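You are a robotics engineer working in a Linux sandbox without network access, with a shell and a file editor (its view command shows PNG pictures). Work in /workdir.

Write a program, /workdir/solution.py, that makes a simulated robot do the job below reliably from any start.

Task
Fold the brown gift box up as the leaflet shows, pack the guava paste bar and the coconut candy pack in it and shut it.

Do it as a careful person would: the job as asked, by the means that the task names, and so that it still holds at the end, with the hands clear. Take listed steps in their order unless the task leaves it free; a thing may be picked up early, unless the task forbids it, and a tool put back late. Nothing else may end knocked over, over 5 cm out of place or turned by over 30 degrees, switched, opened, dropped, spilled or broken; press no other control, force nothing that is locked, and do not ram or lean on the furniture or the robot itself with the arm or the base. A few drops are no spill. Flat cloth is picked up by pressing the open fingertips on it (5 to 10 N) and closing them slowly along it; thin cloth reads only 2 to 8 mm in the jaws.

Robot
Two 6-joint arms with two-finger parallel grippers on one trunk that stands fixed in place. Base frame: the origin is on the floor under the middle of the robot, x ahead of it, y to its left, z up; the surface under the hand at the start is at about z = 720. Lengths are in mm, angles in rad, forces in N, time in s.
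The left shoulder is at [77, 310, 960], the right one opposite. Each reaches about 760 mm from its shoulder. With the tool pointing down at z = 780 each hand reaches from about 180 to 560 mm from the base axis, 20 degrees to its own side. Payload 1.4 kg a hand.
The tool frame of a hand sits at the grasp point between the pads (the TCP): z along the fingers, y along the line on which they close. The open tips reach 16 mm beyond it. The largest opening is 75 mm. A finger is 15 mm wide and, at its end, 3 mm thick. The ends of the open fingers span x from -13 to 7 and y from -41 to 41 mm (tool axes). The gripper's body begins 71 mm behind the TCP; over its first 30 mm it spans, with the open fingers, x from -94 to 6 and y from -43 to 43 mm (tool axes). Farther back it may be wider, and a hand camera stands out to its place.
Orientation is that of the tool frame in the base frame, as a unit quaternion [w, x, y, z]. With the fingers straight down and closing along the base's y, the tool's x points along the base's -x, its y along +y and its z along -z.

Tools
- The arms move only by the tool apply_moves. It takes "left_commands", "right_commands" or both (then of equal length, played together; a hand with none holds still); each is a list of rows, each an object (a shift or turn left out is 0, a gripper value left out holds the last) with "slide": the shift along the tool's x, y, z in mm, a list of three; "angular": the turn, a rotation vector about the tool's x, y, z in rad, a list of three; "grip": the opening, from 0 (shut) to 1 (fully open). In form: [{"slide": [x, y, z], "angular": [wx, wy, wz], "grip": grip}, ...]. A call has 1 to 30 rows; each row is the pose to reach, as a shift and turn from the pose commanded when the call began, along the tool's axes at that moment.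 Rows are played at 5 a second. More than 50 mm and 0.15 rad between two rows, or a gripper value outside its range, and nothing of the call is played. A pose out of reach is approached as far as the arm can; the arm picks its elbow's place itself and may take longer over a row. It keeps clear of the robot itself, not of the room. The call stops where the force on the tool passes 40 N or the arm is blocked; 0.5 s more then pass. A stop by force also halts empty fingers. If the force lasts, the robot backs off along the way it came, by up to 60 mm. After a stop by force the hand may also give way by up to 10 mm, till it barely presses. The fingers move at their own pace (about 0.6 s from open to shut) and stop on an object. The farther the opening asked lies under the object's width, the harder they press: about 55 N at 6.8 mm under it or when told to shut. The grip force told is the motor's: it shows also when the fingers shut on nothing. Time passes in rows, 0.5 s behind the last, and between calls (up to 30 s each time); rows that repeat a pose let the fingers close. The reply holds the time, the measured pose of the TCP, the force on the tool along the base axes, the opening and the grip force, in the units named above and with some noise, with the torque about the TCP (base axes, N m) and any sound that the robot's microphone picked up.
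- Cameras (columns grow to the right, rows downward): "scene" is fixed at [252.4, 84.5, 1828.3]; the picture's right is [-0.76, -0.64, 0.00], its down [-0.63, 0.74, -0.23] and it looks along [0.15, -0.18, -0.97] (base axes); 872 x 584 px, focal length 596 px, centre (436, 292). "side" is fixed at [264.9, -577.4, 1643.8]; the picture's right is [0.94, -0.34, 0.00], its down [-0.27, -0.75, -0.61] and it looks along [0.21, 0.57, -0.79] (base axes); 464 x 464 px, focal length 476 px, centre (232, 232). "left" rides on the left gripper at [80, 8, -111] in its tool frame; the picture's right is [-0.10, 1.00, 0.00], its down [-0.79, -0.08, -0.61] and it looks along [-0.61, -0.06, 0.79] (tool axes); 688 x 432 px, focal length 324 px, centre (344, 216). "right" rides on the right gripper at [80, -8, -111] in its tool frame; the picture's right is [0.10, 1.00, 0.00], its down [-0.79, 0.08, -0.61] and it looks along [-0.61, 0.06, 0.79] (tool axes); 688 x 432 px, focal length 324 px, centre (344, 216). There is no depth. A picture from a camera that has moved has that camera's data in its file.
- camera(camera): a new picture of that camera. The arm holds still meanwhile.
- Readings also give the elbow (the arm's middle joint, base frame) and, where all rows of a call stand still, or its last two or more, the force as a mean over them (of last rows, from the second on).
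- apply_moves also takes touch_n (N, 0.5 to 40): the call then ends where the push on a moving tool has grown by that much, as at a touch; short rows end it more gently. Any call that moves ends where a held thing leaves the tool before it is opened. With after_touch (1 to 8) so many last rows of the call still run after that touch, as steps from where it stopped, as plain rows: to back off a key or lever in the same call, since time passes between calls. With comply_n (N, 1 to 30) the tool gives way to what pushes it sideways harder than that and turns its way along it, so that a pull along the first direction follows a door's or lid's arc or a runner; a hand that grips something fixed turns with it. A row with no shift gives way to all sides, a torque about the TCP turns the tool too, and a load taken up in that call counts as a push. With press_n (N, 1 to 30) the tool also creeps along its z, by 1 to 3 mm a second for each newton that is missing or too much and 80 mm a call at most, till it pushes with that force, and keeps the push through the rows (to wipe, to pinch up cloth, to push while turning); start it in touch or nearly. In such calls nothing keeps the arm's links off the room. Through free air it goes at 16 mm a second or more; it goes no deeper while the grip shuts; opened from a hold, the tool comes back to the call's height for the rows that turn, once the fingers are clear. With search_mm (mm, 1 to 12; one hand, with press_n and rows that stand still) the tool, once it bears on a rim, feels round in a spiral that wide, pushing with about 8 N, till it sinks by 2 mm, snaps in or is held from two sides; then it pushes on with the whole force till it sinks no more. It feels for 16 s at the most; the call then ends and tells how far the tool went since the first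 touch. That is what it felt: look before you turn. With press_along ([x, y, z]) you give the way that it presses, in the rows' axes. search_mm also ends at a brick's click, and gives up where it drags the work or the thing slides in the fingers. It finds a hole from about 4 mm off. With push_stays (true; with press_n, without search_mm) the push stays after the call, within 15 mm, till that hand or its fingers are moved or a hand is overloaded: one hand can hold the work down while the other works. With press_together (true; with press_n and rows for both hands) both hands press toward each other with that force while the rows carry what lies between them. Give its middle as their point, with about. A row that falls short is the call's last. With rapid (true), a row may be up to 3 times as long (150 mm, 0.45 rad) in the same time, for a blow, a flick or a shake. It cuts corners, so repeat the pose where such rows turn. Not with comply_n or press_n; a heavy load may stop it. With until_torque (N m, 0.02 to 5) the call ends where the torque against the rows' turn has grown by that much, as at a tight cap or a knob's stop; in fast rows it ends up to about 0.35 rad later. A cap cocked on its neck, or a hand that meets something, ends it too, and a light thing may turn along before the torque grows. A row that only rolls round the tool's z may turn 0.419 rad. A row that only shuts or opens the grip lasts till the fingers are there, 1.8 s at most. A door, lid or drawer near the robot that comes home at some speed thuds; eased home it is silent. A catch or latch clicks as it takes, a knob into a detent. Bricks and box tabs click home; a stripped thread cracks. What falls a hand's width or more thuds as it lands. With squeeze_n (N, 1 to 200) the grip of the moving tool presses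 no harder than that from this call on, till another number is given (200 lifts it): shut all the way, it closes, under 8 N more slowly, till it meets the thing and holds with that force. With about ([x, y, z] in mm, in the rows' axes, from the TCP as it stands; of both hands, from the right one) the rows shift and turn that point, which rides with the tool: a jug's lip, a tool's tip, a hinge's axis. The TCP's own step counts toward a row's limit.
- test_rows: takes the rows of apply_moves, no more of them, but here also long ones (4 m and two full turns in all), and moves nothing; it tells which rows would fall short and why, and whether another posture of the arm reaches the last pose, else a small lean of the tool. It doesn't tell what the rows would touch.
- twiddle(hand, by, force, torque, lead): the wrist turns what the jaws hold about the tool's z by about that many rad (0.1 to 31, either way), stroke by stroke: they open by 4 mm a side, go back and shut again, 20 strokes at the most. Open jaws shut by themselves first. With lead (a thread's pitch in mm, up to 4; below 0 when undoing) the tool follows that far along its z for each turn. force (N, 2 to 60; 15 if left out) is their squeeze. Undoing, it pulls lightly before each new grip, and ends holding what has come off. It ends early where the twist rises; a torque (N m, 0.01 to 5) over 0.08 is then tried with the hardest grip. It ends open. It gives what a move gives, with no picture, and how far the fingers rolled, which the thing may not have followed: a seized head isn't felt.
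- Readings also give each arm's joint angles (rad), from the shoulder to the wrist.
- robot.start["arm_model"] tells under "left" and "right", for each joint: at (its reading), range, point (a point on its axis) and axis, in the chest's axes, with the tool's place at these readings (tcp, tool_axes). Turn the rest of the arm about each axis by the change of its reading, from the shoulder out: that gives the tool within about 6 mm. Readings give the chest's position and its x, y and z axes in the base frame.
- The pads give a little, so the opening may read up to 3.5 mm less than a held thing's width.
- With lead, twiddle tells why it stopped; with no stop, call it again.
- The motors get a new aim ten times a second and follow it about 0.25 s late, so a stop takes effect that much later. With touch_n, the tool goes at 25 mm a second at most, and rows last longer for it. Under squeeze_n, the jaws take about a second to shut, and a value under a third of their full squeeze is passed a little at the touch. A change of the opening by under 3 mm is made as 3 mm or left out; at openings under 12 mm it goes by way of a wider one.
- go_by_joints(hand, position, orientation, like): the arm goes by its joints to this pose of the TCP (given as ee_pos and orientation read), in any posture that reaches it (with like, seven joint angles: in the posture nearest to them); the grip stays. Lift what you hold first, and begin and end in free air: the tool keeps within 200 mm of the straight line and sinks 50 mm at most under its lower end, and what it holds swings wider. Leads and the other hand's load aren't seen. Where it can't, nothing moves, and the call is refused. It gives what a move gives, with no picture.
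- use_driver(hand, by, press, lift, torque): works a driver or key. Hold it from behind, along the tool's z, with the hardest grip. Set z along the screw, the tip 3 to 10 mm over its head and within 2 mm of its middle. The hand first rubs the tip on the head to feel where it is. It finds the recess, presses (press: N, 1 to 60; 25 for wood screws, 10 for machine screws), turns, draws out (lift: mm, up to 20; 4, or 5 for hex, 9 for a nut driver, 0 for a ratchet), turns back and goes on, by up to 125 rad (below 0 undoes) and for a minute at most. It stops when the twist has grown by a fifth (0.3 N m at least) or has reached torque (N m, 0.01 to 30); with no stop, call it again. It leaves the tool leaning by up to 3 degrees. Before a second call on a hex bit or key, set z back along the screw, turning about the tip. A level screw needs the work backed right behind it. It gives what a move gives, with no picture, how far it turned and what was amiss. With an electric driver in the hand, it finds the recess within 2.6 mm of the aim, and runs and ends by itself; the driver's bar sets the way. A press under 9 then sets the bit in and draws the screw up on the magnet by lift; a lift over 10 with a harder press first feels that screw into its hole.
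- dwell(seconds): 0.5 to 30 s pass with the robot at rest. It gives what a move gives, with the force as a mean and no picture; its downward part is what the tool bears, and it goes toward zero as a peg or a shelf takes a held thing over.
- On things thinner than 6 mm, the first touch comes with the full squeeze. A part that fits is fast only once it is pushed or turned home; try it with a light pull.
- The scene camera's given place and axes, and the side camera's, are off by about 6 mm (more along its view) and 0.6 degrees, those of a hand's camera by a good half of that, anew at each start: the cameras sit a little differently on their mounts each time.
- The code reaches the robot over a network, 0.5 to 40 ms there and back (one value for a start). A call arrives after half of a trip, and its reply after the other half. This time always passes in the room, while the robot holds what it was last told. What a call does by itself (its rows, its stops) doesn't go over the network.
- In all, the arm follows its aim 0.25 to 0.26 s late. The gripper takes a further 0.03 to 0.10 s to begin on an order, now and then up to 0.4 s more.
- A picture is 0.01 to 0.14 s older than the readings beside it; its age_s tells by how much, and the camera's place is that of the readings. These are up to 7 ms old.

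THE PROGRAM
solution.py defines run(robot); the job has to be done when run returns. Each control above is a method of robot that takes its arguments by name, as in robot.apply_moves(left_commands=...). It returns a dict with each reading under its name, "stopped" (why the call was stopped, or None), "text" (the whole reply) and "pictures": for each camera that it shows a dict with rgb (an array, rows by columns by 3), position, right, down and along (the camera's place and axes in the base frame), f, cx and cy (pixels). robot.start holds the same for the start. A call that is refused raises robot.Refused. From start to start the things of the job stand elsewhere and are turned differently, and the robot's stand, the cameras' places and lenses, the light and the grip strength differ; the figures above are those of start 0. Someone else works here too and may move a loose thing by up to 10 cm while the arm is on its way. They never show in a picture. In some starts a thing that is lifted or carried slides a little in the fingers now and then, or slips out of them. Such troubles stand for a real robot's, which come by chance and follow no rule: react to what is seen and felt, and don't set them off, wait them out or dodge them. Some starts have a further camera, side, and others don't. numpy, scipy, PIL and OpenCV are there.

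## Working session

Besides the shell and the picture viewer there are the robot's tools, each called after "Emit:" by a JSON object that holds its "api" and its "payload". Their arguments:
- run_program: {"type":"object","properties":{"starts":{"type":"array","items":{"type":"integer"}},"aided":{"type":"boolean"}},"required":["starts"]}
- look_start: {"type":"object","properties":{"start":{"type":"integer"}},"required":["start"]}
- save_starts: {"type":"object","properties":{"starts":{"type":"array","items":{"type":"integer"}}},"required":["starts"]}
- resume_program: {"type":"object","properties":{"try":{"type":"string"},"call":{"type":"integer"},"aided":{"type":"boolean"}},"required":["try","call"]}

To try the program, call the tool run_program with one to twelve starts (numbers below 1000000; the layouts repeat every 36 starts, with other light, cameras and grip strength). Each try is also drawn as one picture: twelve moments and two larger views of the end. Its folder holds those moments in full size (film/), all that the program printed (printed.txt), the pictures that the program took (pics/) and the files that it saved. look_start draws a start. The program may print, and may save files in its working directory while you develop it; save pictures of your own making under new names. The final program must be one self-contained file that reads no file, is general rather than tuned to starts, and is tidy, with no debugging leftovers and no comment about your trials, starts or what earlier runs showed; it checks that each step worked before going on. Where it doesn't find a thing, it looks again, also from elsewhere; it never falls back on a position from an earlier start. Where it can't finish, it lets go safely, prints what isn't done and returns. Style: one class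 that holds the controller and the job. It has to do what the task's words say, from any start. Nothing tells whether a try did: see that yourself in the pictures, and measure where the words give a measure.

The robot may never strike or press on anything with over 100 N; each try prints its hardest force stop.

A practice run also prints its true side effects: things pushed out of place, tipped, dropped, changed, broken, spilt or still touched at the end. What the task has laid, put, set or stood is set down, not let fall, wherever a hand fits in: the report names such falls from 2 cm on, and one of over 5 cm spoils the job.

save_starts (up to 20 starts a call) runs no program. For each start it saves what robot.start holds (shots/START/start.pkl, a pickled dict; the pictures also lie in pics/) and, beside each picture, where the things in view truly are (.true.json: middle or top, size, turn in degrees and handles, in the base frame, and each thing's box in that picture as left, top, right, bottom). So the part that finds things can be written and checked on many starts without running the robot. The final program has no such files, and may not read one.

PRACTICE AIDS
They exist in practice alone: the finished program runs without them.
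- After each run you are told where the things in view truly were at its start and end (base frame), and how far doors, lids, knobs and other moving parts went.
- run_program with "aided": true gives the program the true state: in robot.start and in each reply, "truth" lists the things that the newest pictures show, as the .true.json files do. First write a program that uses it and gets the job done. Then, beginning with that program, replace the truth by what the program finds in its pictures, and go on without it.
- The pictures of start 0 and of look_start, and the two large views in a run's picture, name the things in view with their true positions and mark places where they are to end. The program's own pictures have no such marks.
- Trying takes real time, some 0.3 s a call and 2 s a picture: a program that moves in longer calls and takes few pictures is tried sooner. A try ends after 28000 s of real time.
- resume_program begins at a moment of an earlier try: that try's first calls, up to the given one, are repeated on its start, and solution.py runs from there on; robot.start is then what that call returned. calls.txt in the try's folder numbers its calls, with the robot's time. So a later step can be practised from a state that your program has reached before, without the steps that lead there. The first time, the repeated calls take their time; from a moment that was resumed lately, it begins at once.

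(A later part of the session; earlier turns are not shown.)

```bash
cd /workdir; ls; wc -l *.py; cat lib.py
```

```text
__pycache__
box.py
cal.py
cal2.py
cal3.py
cal4.py
ck
geo.py
kin.py
lib.py
ops.py
pics
reach.py
runs
shots
show.py
solution.py
start0
summ.py
t.py
tips.py
util.py
v
   76 box.py
    9 cal.py
   30 cal2.py
   33 cal3.py
   36 cal4.py
   57 geo.py
   29 kin.py
  190 lib.py
   89 ops.py
   16 reach.py
   11 show.py
   22 solution.py
    9 summ.py
   10 t.py
   44 tips.py
   26 util.py
  687 total
import numpy as np, pickle, time
from scipy.spatial.transform import Rotation as Rot
from kin import *
np.set_printoptions(precision=1,suppress=True,linewidth=170)
def unit(v): v=np.asarray(v,float); return v/np.linalg.norm(v)
def T(R,p):
    M=np.eye(4); M[:3,:3]=R; M[:3,3]=p; return M
def rv(R): return Rot.from_matrix(R).as_rotvec()
def ex(w): return Rot.from_rotvec(w).as_matrix()
def ori(z,y):
    z=unit(z); y=np.asarray(y,float); y=unit(y-z*(y@z)); return np.c_[np.cross(y,z),y,z]
def lean(az,tilt,roll=0):
    """fingers lean by tilt (deg) from straight down toward azimuth az; roll 0: closing line level, camera on the low/back side"""
    a,t=np.radians([az,tilt]); z=[np.sin(t)*np.cos(a),np.sin(t)*np.sin(a),-np.cos(t)]
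    return ori(z,[-np.sin(a),np.cos(a),0])@rot((0,0,1),np.radians(roll))
def tipT(R,p): return T(R,np.asarray(p,float)-R@[0,0,16])
def tip(M): return M[:3,3]+16*M[:3,2]
def lerp(A,B,t): return T(ex(t*rv(B[:3,:3]@A[:3,:3].T))@A[:3,:3],A[:3,3]+t*(B[:3,3]-A[:3,3]))
LIM=np.array([[-2.5,-1.45,.42,-1.5,.1,-2.0],[2.9,2.0,2.95,1.5,3.04,2.0]])

CAL={15:{'left':[-1.62,0.4,0.64,0.91,-1.72,3.95],'right':[-1.28,-0.1,0.24,2.28,-0.08,1.41]}}
TIPD={'left':(1.94,3.83,2.63),'right':(-2.66,-1.26,4.49)}
def mount(h):
    s=1 if h=='left' else -1
    z=unit([-.607,-.06*s,.792]); x=unit([-.099*s,.995,0]); x=unit(x-z*(x@z)); return T(np.c_[x,np.cross(z,x),z],np.array((80,8*s,-111))-TIPD[h])
def at(M,p): return np.asarray(p,float)@M[:3,:3].T+M[:3,3]
def ptT(R,p,c=(0,0,15)): return T(R,np.asarray(p,float)-R@np.asarray(c,float))
class Bot:
    def __init__(s,robot,start=15):
        import util
        S=util.start(start)
        s.r=robot; s.kin={h:Kin(S['arm_model'][h]) for h in('left','right')}
        c=pickle.load(open('/workdir/v/cal15.pkl','rb')); s.kin0={h:Kin(S['arm_model'][h]) for h in c}
        s.dq={h:np.radians(c[h][0]) for h in c}
        for h,k in s.kin.items(): W=c[h][1]; k.pt=at(W,k.pt); k.ax=k.ax@W[:3,:3].T; k.tcp=at(W,k.tcp); k.R=W[:3,:3]@k.R
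        s.pose={}; s.q={}; s.raw={}; s.log=open('log.txt','w'); s.truth={}; s.data=[]; s.n=0
        s.take(robot.start if 'left_ee_pos' in robot.start else robot.dwell(seconds=.5)); s.cmd={h:s.pose[h].copy() for h in s.pose}; s.rcmd={h:s.raw[h].copy() for h in s.pose}
    def say(s,*a): print(*a,file=s.log,flush=True)
    def fk(s,h,q): return T(*s.kin[h].chain(q)[:2])
    def true(s,h,M):
        q=s.kin0[h].ik(M[:3,:3],M[:3,3],s.q[h]-s.dq[h])[0]; return s.fk(h,q+s.dq[h]+s.sag(h,q))
    def sag(s,h,q):
        R,p,P,A=s.kin0[h].chain(q); m=np.array([0,1.47,.98,.47,.4,.7])*9.81e-3
        com=np.array([P[0],*((P[1:5]+P[2:6])/2),p-R@[44,0,95]])
        return np.radians([0,.05,.19,.6,.5,0])*[A[i]@np.cross(m[i:]@(com[i:]-P[i]),[0,0,-1]) for i in range(6)]
    def take(s,r):
        if 'left_ee_pos' in r:
            s.last=r
            for h in('left','right'):
                s.raw[h]=T(Rq(r[h+'_orientation']),r[h+'_ee_pos']); s.q[h]=np.array(r[h+'_joint angles'])[J]+s.dq[h]
                s.pose[h]=s.true(h,s.raw[h])
        for t in r.get('truth',[]): s.truth[t['name'].replace('brown gift box','box').replace('box ','')]=t
        return r
    def ik(s,h,M,q=None):
        q,ok=s.kin[h].ik(M[:3,:3],M[:3,3],s.q[h] if q is None else q)
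        return q,ok and (q-s.dq[h]>LIM[0]).all() and (q-s.dq[h]<LIM[1]).all()
    def play(s,paths,grip={},**kw):
        n=max(len(p) for p in paths.values())
        for i in range(0,n,30):
            a={}; raws={}
            for h,p in paths.items():
                p=(list(p)+[p[-1]]*(n-len(p)))[i:i+30]; C=s.rcmd[h]; rows=[]; q=s.q[h]; raws[h]=[C]
                for k,M in enumerate(p):
                    q=s.ik(h,M,q)[0]; N=T(*s.kin0[h].chain(q-s.dq[h]-s.sag(h,q-s.dq[h]))[:2]); raws[h].append(N)
                    D=np.linalg.inv(C)@N; row={'slide':D[:3,3].tolist(),'angular':rv(D[:3,:3]).tolist()}
                    if h in grip: row['grip']=grip[h] if np.isscalar(grip[h]) else grip[h][min(i+k,len(grip[h])-1)]
                    rows.append(row)
                a[h+'_commands']=rows; s.cmd[h]=p[-1]; s.rcmd[h]=N
            r=s.take(s.r.apply_moves(**a,**kw)); s.n+=1
            extra=[l for l in r['text'].split('\n') if not l.startswith(('left_','right_','time','chest','left joints','right joints','stops so'))]
            if extra: s.say('   !!',extra)
            if r['stopped'] or 'out of reach' in r['text']:
                for h in paths: s.cmd[h]=s.pose[h].copy(); s.rcmd[h]=s.raw[h].copy()
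                if 'left the tool' in r['text']:
                    k=i+int(r['text'].split('stopped in row ')[1].split()[0])-1; k=max(k,1) if n>1 else 0
                    return s.play({h:list(p)[min(k,len(p)-1):] for h,p in paths.items()},{h:g if np.isscalar(g) else g[min(k,len(g)-1):] for h,g in grip.items()},**kw)
                if 'out of reach' in r['text'] and s.strict: s.shot('scene','abort'); s.save(); raise SystemExit
                break
        return r
    strict=True
    def line(s,A,B,v=20,w=.1):
        n=int(np.ceil(max(np.linalg.norm(B[:3,3]-A[:3,3])/v,np.linalg.norm(rv(B[:3,:3]@A[:3,:3].T))/w,1e-6)))
        return [lerp(A,B,(i+1)/n) for i in range(n)]
    def via(s,h,Ms,v=20):
        A=s.cmd[h]; out=[]; q=s.q[h]
        for B in Ms:
            out+=s.line(A,B,v); A=B
        for M in out:
            q,ok=s.ik(h,M,q)
            if not ok: s.say('   IK?',h,M[:3,3],q.round(2).tolist()); break
        return out
    def move(s,h,*Ms,v=20,grip=None,hold=0,**kw):
        p=s.via(h,Ms,v); p+=[p[-1]]*hold
        return s.play({h:p},{} if grip is None else {h:grip},**kw)
    def shift(s,h,d,**kw):
        M=s.cmd[h].copy(); M[:3,3]+=d; return s.move(h,M,**kw)
    def setbox(s,x,y,yaw): s.yaw=yaw; s.B=T(rot((0,0,1),np.radians(yaw)),(x,y,720))
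    def P(s,p,az,tilt,roll=0,c=(0,0,15)): return s.B@ptT(lean(az,tilt,roll),p,c)
    def state(s,h,tag='',c=(0,0,15)):
        Bi=np.linalg.inv(s.B); C,M=Bi@s.cmd[h],Bi@s.pose[h]
        s.say(f'{tag} #{s.n} {h} pt',at(M,c),'err',at(M,c)-at(C,c),'rot',np.degrees(rv(M[:3,:3]@C[:3,:3].T)),'F',Bi[:3,:3]@s.last[h+'_ft_force'],'w',s.last[h+'_width'])
    def shot(s,c,tag=''):
        r=s.take(s.r.camera(camera=c)); s.n+=1
        s.data.append(dict(n=s.n,tag=tag,cam=c,pic=r['pictures'][c],pose=dict(s.pose),raw=dict(s.raw),q=dict(s.q),cmd=dict(s.cmd),last={k:v for k,v in s.last.items() if k not in('pictures','truth')},truth=dict(s.truth)))
        return r
    def angles(s,tag=''):
        from box import TR
        b=s.truth['box']
        s.say(f'{tag} #{s.n} box',b['centre'],b['yaw'],b['tilt'],{TR[n]:t['now'] for n,t in s.truth.items() if abs(t.get('now',0))>.5})
    def save(s): pickle.dump(s.data,open('data.pkl','wb'))
    def keys(s,h,ks,v=20,**kw):
        A=s.cmd[h]; w0=s.w.get(h,75); p=[]; g=[]
        for B,w,*n in ks:
            L=s.line(A,B,v); L=[lerp(A,B,(i+1)/n[0]) for i in range(n[0])] if n and n[0]>len(L) else L
            p+=L; g+=[w/75]*len(L); A=B; w0=w
        s.w[h]=w0; q=s.q[h]
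        for M in p:
            q,ok=s.ik(h,M,q)
            if not ok: s.say('   IK?',h,M[:3,3],q.round(2).tolist()); break
        return s.play({h:p},{h:g},**kw)
    w={}
    KP=np.array([80,80,80,10,10,10.])*1000
    def load(s,h,M,F,c=(0,0,15)):
        q=s.ik(h,M)[0]; R,p,P,A=s.kin[h].chain(q)
        return s.fk(h,q+np.cross(A,at(M,c)-P)@np.asarray(F,float)/s.KP)
    def locate(s):
        from box import TR,PAN
        b=s.truth['box']; a=[(0,0)]; w=[b['centre'][:2]]
        for n,t in s.truth.items():
            if n in TR and PAN[TR[n]][0]=='floor': a.append(PAN[TR[n]][1]); w.append(t['pivot'][:2])
        a=np.array(a,float); w=np.array(w,float); yaw=b['yaw']
        if len(a)>2:
            za=(a-a.mean(0))@[1,1j]; zw=(w-w.mean(0))@[1,1j]; yaw=np.degrees(np.angle((zw*za.conj()).sum()))
        c=w.mean(0)-rot((0,0,1),np.radians(yaw))[:2,:2]@a.mean(0); s.setbox(*c,yaw)
        s.ang={TR[n]:t['now'] for n,t in s.truth.items() if n in TR}
    def look(s,h):
        from box import fitflat
        p=s.shot(h)['pictures'][h]; Cm=s.pose[h]@mount(h); B=s.B@T(np.eye(3),(0,0,1.5)); C,n,r,_=fitflat(p,Cm,B,(20,12,8,5,3,3))
        Bn=Cm@np.linalg.inv(C)@s.B; t=at(s.pose[h],(0,0,15)); s.say('look',h,n,'%.2f'%r,'true-model tip',at(np.linalg.inv(Bn),t)-at(np.linalg.inv(s.B),t),np.degrees(rv(Bn[:3,:3].T@s.B[:3,:3]))); s.B=Bn
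    def travel(s,h,q1,grip=None):
        q0=s.ik(h,s.cmd[h])[0]; n=1
        while True:
            p=[s.fk(h,q0+(q1-q0)*i/n) for i in range(n+1)]
            if all(np.linalg.norm(a[:3,3]-b[:3,3])<42 and np.linalg.norm(rv(a[:3,:3].T@b[:3,:3]))<.135 for a,b in zip(p,p[1:])): break
            n+=1
        return s.play({h:p[1:]+p[-1:]*2},{} if grip is None else {h:grip})
    def H(s,n,th=0,ang=None):
        """frame on the hinge of n: x along hinge, y outward along panel, z = inner face normal"""
        from box import frames,PAN
        a=dict(s.ang if ang is None else ang); a[n]=th; _,piv,out,_=PAN[n]
        return frames(s.B@T(np.eye(3),(0,0,1.5)),a)[n]@T(np.c_[[out[1],-out[0],0],[out[0],out[1],0],[0,0,1]],(*piv,0))
def Rx(d): return rot((1,0,0),np.radians(d))
def Ry(d): return rot((0,1,0),np.radians(d))
def Rz(d): return rot((0,0,1),np.radians(d))
def face(Hn,u,r,beta=0,flip=1,n=0,c=(0,0,15)):
    """jaws across the faces of the panel, fingers toward the hinge, leaning by beta toward +x of the hinge frame"""
    return Hn@ptT(Rz(beta)@ori((0,-1,0),(0,0,flip)),(u,r,n),c)
def pinch(H0,u,d,z,phi,w,beta=0,flip=1):
    """inner fingertip d inside the hinge and z over the mid-plane, jaws line turned up by phi"""
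    return H0@ptT(Rx(phi)@Ry(-beta)@ori((0,0,-1),(0,flip,0)),(u,-d,z),(0,-flip*w/2,15))
def _mark(s,name):
    import os
    s.say(f'== mark {name} call {s.n}'); pickle.dump({k:getattr(s,k) for k in('cmd','rcmd','B','ang','w','n','truth','q')},open(f'/workdir/ck/{name}.pkl','wb'))
def _restore(s,name):
    for k,v in pickle.load(open(f'/workdir/ck/{name}.pkl','rb')).items(): setattr(s,k,v)
def _dwell(s,t): s.take(s.r.dwell(seconds=t)); s.n+=1
def _st(s,h,t=''): s.state(h,t); s.angles('     ')
Bot.mark,Bot.restore,Bot.dwell,Bot.st=_mark,_restore,_dwell,_st
def stages(robot,fns,first=None,last=None):
    b=Bot(robot); names=[f.__name__ for f in fns]; i=names.index(first)+1 if first else 0
    if first: b.restore(first)
    try:
        for f in fns[i:names.index(last)+1 if last else None]: f(b); b.mark(f.__name__)
    except SystemExit: pass
    finally: b.save()
def _sprung(s,h):
    return s.ik(h,s.cmd[h])[0]-s.ik(h,s.pose[h])[0]
def _force(s,h,c=(0,0,15)):
    q=s.ik(h,s.pose[h])[0]; R,p,P,A=s.kin[h].chain(q); Jm=np.cross(A,at(s.pose[h],c)-P); W=1/np.array([1,1,1,.15,.15,.15])
    return np.linalg.lstsq(Jm*W[:,None],s.sprung(h)*s.KP*W,rcond=None)[0]
def _track(s,h,ks,gain=1,fmax=25,v=12,**kw):
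    """each key is played in its own call, shifted by the give of the joints seen so far"""
    for M,w,*n in ks:
        dq=s.sprung(h)*gain; dq*=min(1,fmax/(np.linalg.norm(s.force(h))+1e-6))
        r=s.keys(h,[(s.fk(h,s.ik(h,M)[0]+dq),w,*n)],v=v,**kw); s.aim[h]=M
    return r
def _ts(s,h,t='',c=(0,0,15)):
    Bi=np.linalg.inv(s.B); M=Bi@s.pose[h]; A=Bi@s.aim.get(h,s.cmd[h])
    s.say(f'{t} #{s.n} {h} pt',at(M,c),'off aim',at(M,c)-at(A,c),'push',Bi[:3,:3]@s.force(h,c),'w',s.last[h+'_width']); s.angles('     ')
Bot.sprung,Bot.force,Bot.track,Bot.ts,Bot.aim=_sprung,_force,_track,_ts,{}
```

```bash
cd /workdir; cat ops.py; cat solution.py; cat box.py; cat kin.py
```

```text
from lib import *
from box import PAN,frames
def margin(b,h,M):
    best=-9
    for q0 in (b.q[h],[0,.8,1.2,.9,1.57,0],[0,.6,2,-.3,1.57,0]):
        q,ok=b.kin[h].ik(M[:3,:3],M[:3,3],q0); q=q-b.dq[h]
        if ok: best=max(best,min((q-LIM[0]).min(),(LIM[1]-q).min()))
    return best
def goto(b,h,M,w,up=0):
    b.travel(h,solve(b,h,M)[1],w/75); b.w[h]=w
def drag(b,h,p,roll,target,F=14,w=70,tilt=0):
    B0=b.B.copy(); y0=b.yaw; d=(target[2]-y0+180)%360-180
    K=lambda z,f=0:(b.load(h,b.P((*p,z),roll,tilt,0),(0,0,-f)),w)
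    goto(b,h,K(70)[0],w); b.keys(h,[K(15)],v=20); b.keys(h,[(*K(3),3),(*K(3,F),4)],v=6); b.ts(h,'pressed')
    ks=[]; prev=K(3)[0]
    for t in np.linspace(0,1,19)[1:]:
        b.setbox(*(B0[:2,3]+t*(np.array(target[:2])-B0[:2,3])),y0+t*d); M=K(3)[0]
        ks.append((b.load(h,M,np.r_[.3*F*unit(M[:2,3]-prev[:2,3]),-F]),w)); prev=M
    b.keys(h,ks,v=15); b.ts(h,'dragged'); b.keys(h,[(*K(3,F),2),(*K(3),4),K(80)],v=20)
def hold(b,h,p,az,tilt,roll,F=20,via=None):
    K=lambda d,f=0:(b.load(h,b.P(np.add(p,d),az,tilt,roll),(0,0,-f)),0)
    up=-lean(az,tilt)[:,2]; up=up/up[2]
    if via is None: goto(b,h,K(up*70)[0],0)
    b.keys(h,[K(up*70),K(up*12)],v=20); b.keys(h,[(*K(0*up),3),(*K(0*up,F),6)],v=8); b.ts(h,'hold')
    return lambda:b.keys(h,[(*K(0*up),5),K(up*80)],v=20)
class Edge:
    """poses of the outer fingertip in the plane across a hinge"""
    def __init__(s,b,h,n,u):
        s.b,s.h,s.H,s.u=b,h,b.H(n,0),u
        s.flip=max((1,-1),key=lambda f:margin(b,h,s.H@ptT(Rx(-50)@ori((0,0,-1),(0,f,0)),(u,60,20))))
    def c(s,w): return (0,s.flip*w/2,15)
    def __call__(s,y,z,tilt,w,F=(0,0),*n):
        M=s.H@ptT(Rx(-tilt)@ori((0,0,-1),(0,s.flip,0)),(s.u,y,z),s.c(w))
        return (s.b.load(s.h,M,s.H[:3,:3]@[0,*F],s.c(w)),w,*n)
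    def pol(s,r,th,tilt,w,Fr=0,Ft=0,n=0,rows=0):
        c,si=np.cos(np.radians(th)),np.sin(np.radians(th))
        return s(r*c+n*si,r*si-n*c,tilt,w,(-Fr*c-Ft*si,-Fr*si+Ft*c),rows)
BULK=np.array([(83,0,-119,24),(-86,35,-70,10),(-86,-35,-70,10),(-2,35,-70,10),(-2,-35,-70,10),(-44,0,-170,33),(-90,0,-166,33),(0,0,15,6)],float)
def solve(b,h,M):
    best=(-9,None)
    for q0 in ([0,.8,1.2,.9,1.57,0],[0,.6,2,-.3,1.57,0]):
        q,ok=b.kin[h].ik(M[:3,:3],M[:3,3],q0); r=q-b.dq[h]
        if ok: best=max(best,(min((r-LIM[0]).min(),(LIM[1]-r).min()),q),key=lambda t:t[0])
        if best[0]>0: break
    return best
def room(b,h,M):
    p=at(M,BULK[:,:3]); return min(solve(b,h,M)[0]*200,(p[:,0]-BULK[:,3]).min()-175)
def both(b,ks,v=20,**kw):
    n=len(next(iter(ks.values()))); P={h:[] for h in ks}; G={h:[] for h in ks}; A=dict(b.cmd)
    for i in range(n):
        m=max(max(len(b.line(A[h],k[i][0],v)),k[i][2] if len(k[i])>2 else 1) for h,k in ks.items())
        for h,k in ks.items():
            P[h]+=[lerp(A[h],k[i][0],(j+1)/m) for j in range(m)]; G[h]+=[k[i][1]/75]*m; A[h]=k[i][0]; b.w[h]=k[i][1]
    return b.play(P,G,**kw)
SPOTS=[(s*x,y) for s in(1,-1) for x,y in((108,-82),(108,82),(120,0),(102,166),(188,0))]+[(0,242)]
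def boxT(x,y,yaw): return T(Rz(yaw),(x,y,720))
def stroke(b,target,edge=200,F=10):
    p0=np.r_[b.B[:2,3],b.yaw]; d=np.array(target)-p0; d[2]=(d[2]+180)%360-180; d*=min(1,50/abs(d[2]))
    B=lambda t:boxT(*(p0+t*d)); opts={}
    for h,s in(('left',-1),('right',1)):
        opts[h]=[]
        for p in SPOTS:
            ws=[at(B(t),(*p,3)) for t in(0,.5,1)]
            if min(w[0] for w in ws)<edge+25: continue
            r,R=max(((min(room(b,h,ptT(R,w)) for w in ws[::2]),R) for R in(lean(s*az,t,s*ro) for az,t,ro in((80,22,90),(80,22,0),(40,35,0)))),key=lambda t:min(t[0],40))
            if r>10: opts[h].append((min(r,40),p,R,np.array(ws)))
    l,r=max(((l,r) for l in opts['left'] for r in opts['right']),key=lambda t:min(t[0][0],t[1][0])+min((t[0][3][:,1]-t[1][3][:,1]).min(),220))
    b.say('stroke',l[:2],r[:2],d)
    ch={'left':l,'right':r}
    def K(h,t,z,f=0,mu=0,*n):
        _,p,R,ws=ch[h]; u=at(B(t+.01),(*p,3))-at(B(t),(*p,3))
        return (b.load(h,ptT(R,at(B(t),(*p,3+z))),mu*f*unit(u)-[0,0,f]),0,*n)
    for h in ch: goto(b,h,K(h,0,70)[0],0)
    both(b,{h:[K(h,0,12)] for h in ch},v=20); both(b,{h:[K(h,0,0,0,0,3),K(h,0,0,F,0,3)] for h in ch},v=8)
    both(b,{h:[K(h,t,0,F,.35) for t in np.linspace(0,1,9)]+[K(h,1,0,F,.35,2)] for h in ch},v=15)
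    both(b,{h:[K(h,1,0,0,0,3),K(h,1,70)] for h in ch},v=20)
    b.say('  aimed',p0+d); b.shot('scene','cal'); b.locate(); b.angles('  got')
def chain(lens,angs):
    a=np.radians(np.cumsum(angs)); return np.dot(lens,np.cos(a)),np.dot(lens,np.sin(a)),np.degrees(a[-1])
def prise(b,h,E,lens,angs,Fr,Ft,tilt=-15,w=45):
    R=sum(lens); c=E.c(w)
    goto(b,h,E(R+9,70,8,w)[0],w); b.keys(h,[E(R+9,15,8,w)],v=25); b.keys(h,[E(R+9,-1.5,8,w),E(R+9,-1.5,8,w,(0,-3),2)],v=5)
    b.keys(h,[E(R-2,-1.5,8,w,(-Fr-2,-2),5)]); b.ts(h,'push',c)
    ks=[]
    for t in np.linspace(0,1,9)[1:]:
        y,z,a=chain(lens,t*np.array(angs)); s,co=np.sin(np.radians(a)),np.cos(np.radians(a)); ft=Ft*t**.5
        ks.append(E(y-2*co+1.5*s,z-2*s-1.5*co,8+(tilt-8)*t,w,(-Fr*co-ft*s,-Fr*s+ft*co),2))
    b.keys(h,ks,v=10); b.dwell(3); b.ts(h,'prised',c)
    b.keys(h,[E(y+12,z,tilt,w,(0,0),2),E(R+15,z+10,10,w)],v=20); b.angles('  let go')
import sys; sys.path.insert(0,'/workdir')
from ops import *
def place(b):
    b.shot('scene','cal'); b.locate()
    for i in range(4):
        stroke(b,(385,10,180))
        if abs(b.yaw%360-180)<6: break
    b.move('right',tipT(lean(90,10,90),(385,-280,820)),v=30); b.shot('scene'); b.locate(); b.angles('placed')
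def back(b):
    P=b.P; h='right'
    free=hold(b,'left',(0,-8,3),90,48,-90)
    E=Edge(b,h,'back',0); prise(b,h,E,(63,99,58),(32,22,5),3,.8)
    b.keys(h,[E(250,60,50,0),E(235,22,63,0),E(150,20,63,0)]); b.ts(h,'under'); b.shot(h,'under')
    for p in((120,80),(92,112),(54,78),(33,43)):
        b.track(h,[E(*p,63,0)]); b.ts(h,'plough')
    W=lambda t:E.pol(52,t,63-max(t-70,0)*.3,0,n=3)
    for ts in((60,70,80,90),(100,110,120),(126,132,132)):
        b.track(h,[W(t) for t in ts]); b.ts(h,str(ts[-1])); b.state('left')
    b.dwell(5); b.ts(h,'held'); b.shot('scene','held'); b.shot(h)
    b.keys(h,[W(t) for t in(125,110,95,80,65)]+[E(80,45,63,0),E(150,60,55,0)],v=12); b.angles('rel')
    free(); b.shot('scene'); b.locate(); b.angles('free')
def run(robot): stages(robot,[place,back],'place')
import numpy as np, cv2
from lib import T, rot, ex, rv
def _panels():
    P={'floor':(None,None,None,[(-88,-51.5),(88,-51.5),(88,51.5),(-88,51.5)]),
       'front':('floor',(0,-51.5),(0,-1),[(-85,-51.5),(-85,-114),(85,-114),(85,-51.5)]),
       'back':('floor',(0,51.5),(0,1),[(85,51.5),(85,114.5),(-85,114.5),(-85,51.5)]),
       'lid':('back',(0,114.5),(0,1),[(76.5,114.5),(76.5,213.5),(-76.5,213.5),(-76.5,114.5)]),
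       'tuck':('lid',(0,213.5),(0,1),[(72.5,213.5),(72.5,252),(69,263),(62,269.5),(54,271.5),(-54,271.5),(-62,269.5),(-69,263),(-72.5,252),(-72.5,213.5)])}
    side={'outer':('floor',88,[(88,-52.7),(151,-52.7),(151,52.7),(88,52.7)]),
          'top':('outer',151,[(151,-48.5),(158,-48.5),(158,48.5),(151,48.5)]),
          'inner':('top',158,[(158,-48.3),(217.5,-45.3),(217.5,45.3),(158,48.3)]),
          'fear':('front',85,[(85,-111.7),(106,-110.7),(131.5,-96),(131.5,-58),(128,-54.5),(85,-54.5)]),
          'bear':('back',85,[(85,54.5),(128,54.5),(131.5,58),(131.5,96),(106,110.7),(85,111.7)]),
          'wing':('lid',76.5,[(76.5,116.7),(90,120.5),(104,129.7),(117.7,143.3),(130,159.5),(130,188),(76.5,206.7)])}
    for n,(par,x,poly) in side.items():
        for s,t in((1,'R'),(-1,'L')):
            P[n+t]=(par+t if par in side else par,(s*x,0),(s,0),[(s*a,b) for a,b in poly][::s])
    return {n:(a,b,c,np.array(d,float)) for n,(a,b,c,d) in P.items()}
PAN=_panels(); NAMES=list(PAN)
TR={'front wall':'front','back wall':'back','lid':'lid','tuck flap':'tuck'}
for w,t in(('left','L'),('right','R')):
    TR.update({w+' outer wall':'outer'+t,w+' wall top':'top'+t,w+' inner wall':'inner'+t,w+' front ear':'fear'+t,w+' back ear':'bear'+t,w+' lid wing':'wing'+t})
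def boxT(x,y,yaw,z=721.5): return T(rot((0,0,1),np.radians(yaw)),(x,y,z))
def frames(B,ang):
    F={}
    for n,(par,piv,out,_) in PAN.items():
        if par is None: F[n]=B; continue
        R=rot((out[1],-out[0],0),np.radians(ang.get(n,0))); p=np.r_[piv,0.]
        F[n]=F[par]@T(R,p-R@p)
    return F
def at(M,p): return np.asarray(p,float)@M[:3,:3].T+M[:3,3]
def camT(p): return T(np.c_[p['right'],p['down'],p['along']],p['position'])
def project(p,C,P):
    d=(P-C[:3,3])@C[:3,:3]; z=np.maximum(d[...,2],5)
    return np.stack([p['cx']-.5+p['f']*d[...,0]/z,p['cy']-.5+p['f']*d[...,1]/z],-1)
def draw(p,C,B,ang,col=(0,255,0),im=None):
    im=p['rgb'].copy() if im is None else im
    for n,M in frames(B,ang).items():
        poly=PAN[n][3]; P=at(M,np.c_[poly,np.full(len(poly),1.5)])
        if ((P-C[:3,3])@C[:3,2]).min()>15: cv2.polylines(im,[np.round(project(p,C,P)*8).astype(np.int32)],True,col,1,cv2.LINE_AA,3)
    return im
def outline(step=4):
    P=[];N=[]
    for n,(_,_,_,poly) in PAN.items():
        for a,b in zip(poly,np.roll(poly,-1,0)):
            L=np.linalg.norm(b-a); t=(b-a)/L; nr=np.array([t[1],-t[0]]); k=max(1,int(L/step))
            for i in range(k):
                p=a+(i+.5)/k*(b-a); o=p+5*nr
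                if any(cv2.pointPolygonTest(q[3].astype(np.float32),tuple(o),True)>-1 for q in PAN.values()): continue
                if abs(p[0])<12 and p[1]<-100 or abs(p[1])<11 and abs(p[0])>200: continue
                P.append(np.r_[p,1.5]);N.append(np.r_[nr,0])
    return np.array(P),np.array(N)
OP,ON=outline()
def sample(im,uv): return cv2.remap(im,uv[...,0].astype(np.float32),uv[...,1].astype(np.float32),cv2.INTER_LINEAR,borderValue=np.nan)
def fitflat(p,C,B,ranges=(40,30,20,12,8,5,3,3)):
    rgb=cv2.GaussianBlur(p['rgb'].astype(np.float32),(0,0),.8)
    g=(rgb[...,0]-rgb[...,2])/(rgb.sum(-1)+30)*3
    P=at(B,OP); N=ON@B[:3,:3].T; C=C.copy()
    for r in ranges:
        uv=project(p,C,P); tn=project(p,C,P+np.cross([0,0,1],N))-uv; tn/=np.linalg.norm(tn,axis=1)[:,None]+1e-9
        nr=np.c_[tn[:,1],-tn[:,0]]; nr*=np.sign(((project(p,C,P+N)-uv)*nr).sum(1))[:,None]
        s=np.arange(-r-3,r+3.1,.5); prof=sample(g,uv[:,None]+s[:,None]*nr[:,None])
        ins=prof[:,:-8]; out=prof[:,8:]; resp=np.nan_to_num(np.where((ins>.25)&(out<-.12),prof[:,2:-6]-prof[:,6:-2],0))
        k=resp.argmax(1); i=np.arange(len(k)); ok=(resp[i,k]>.2)&((P-C[:3,3])@C[:3,2]>30)
        w=np.maximum(resp-.6*resp[i,k][:,None],0)*(np.abs(np.arange(resp.shape[1])-k[:,None])<5)
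        e=(w*s[4:-4]).sum(1)/(w.sum(1)+1e-9)
        Jm=[]
        for j in range(6):
            d=np.zeros(6); d[j]=1; Jm.append(((project(p,C@T(ex(d[3:]/200),d[:3]),P)-uv)*nr).sum(1))
        Jm=np.array(Jm).T[ok]; e=e[ok]; d=np.zeros(6)
        for it in range(8):
            w=1/(1+((e-Jm@d)/(r/6+.2))**2)
            d=np.linalg.solve(Jm.T@(w[:,None]*Jm)+np.eye(6)*(r/10)**2,Jm.T@(w*e))
        C=C@T(ex(d[3:]/200),d[:3])
    res=e-Jm@d
    return C,ok.sum(),np.median(np.abs(res)),np.sqrt(np.diag(np.linalg.inv(Jm.T@Jm+1e-3*np.eye(6))))
import numpy as np
from scipy.spatial.transform import Rotation as Rot
def rot(axis,a):
    x,y,z=axis; K=np.array([[0,-z,y],[z,0,-x],[-y,x,0]])
    return np.eye(3)+np.sin(a)*K+(1-np.cos(a))*K@K
def Rq(q): return Rot.from_quat([q[1],q[2],q[3],q[0]]).as_matrix()
J=[0,1,3,4,5,6]
class Kin:
    def __init__(s,m,chest=(0,0,960)):
        s.at=np.array(m['at'])[J]; s.pt=np.array(m['point'])[J]+chest
        s.ax=np.array(m['axis'])[J]; s.ax/=np.linalg.norm(s.ax,axis=1)[:,None]
        s.rng=np.array(m['range'])[J]; s.tcp=np.array(m['tcp'])+chest
        s.R=Rot.from_matrix(np.array(m['tool_axes']).T).as_matrix()
    def chain(s,q):
        R=np.eye(3); t=np.zeros(3); P=[];A=[]
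        for i in range(6):
            P.append(R@s.pt[i]+t); A.append(R@s.ax[i])
            r=rot(s.ax[i],q[i]-s.at[i]); t=t+R@(s.pt[i]-r@s.pt[i]); R=R@r
        return R@s.R,R@s.tcp+t,np.array(P),np.array(A)
    def ik(s,R,p,q):
        q=np.array(q,float)
        for it in range(40):
            Rc,pc,P,A=s.chain(q)
            e=np.r_[p-pc,200*Rot.from_matrix(R@Rc.T).as_rotvec()]
            if np.abs(e).max()<.05: return q,True
            Jm=np.vstack([np.cross(A,pc-P).T,200*A.T])
            d=np.linalg.solve(Jm.T@Jm+25*np.eye(6),Jm.T@e)
            q+=d*min(1,.4/np.abs(d).max())
        return q,False
```

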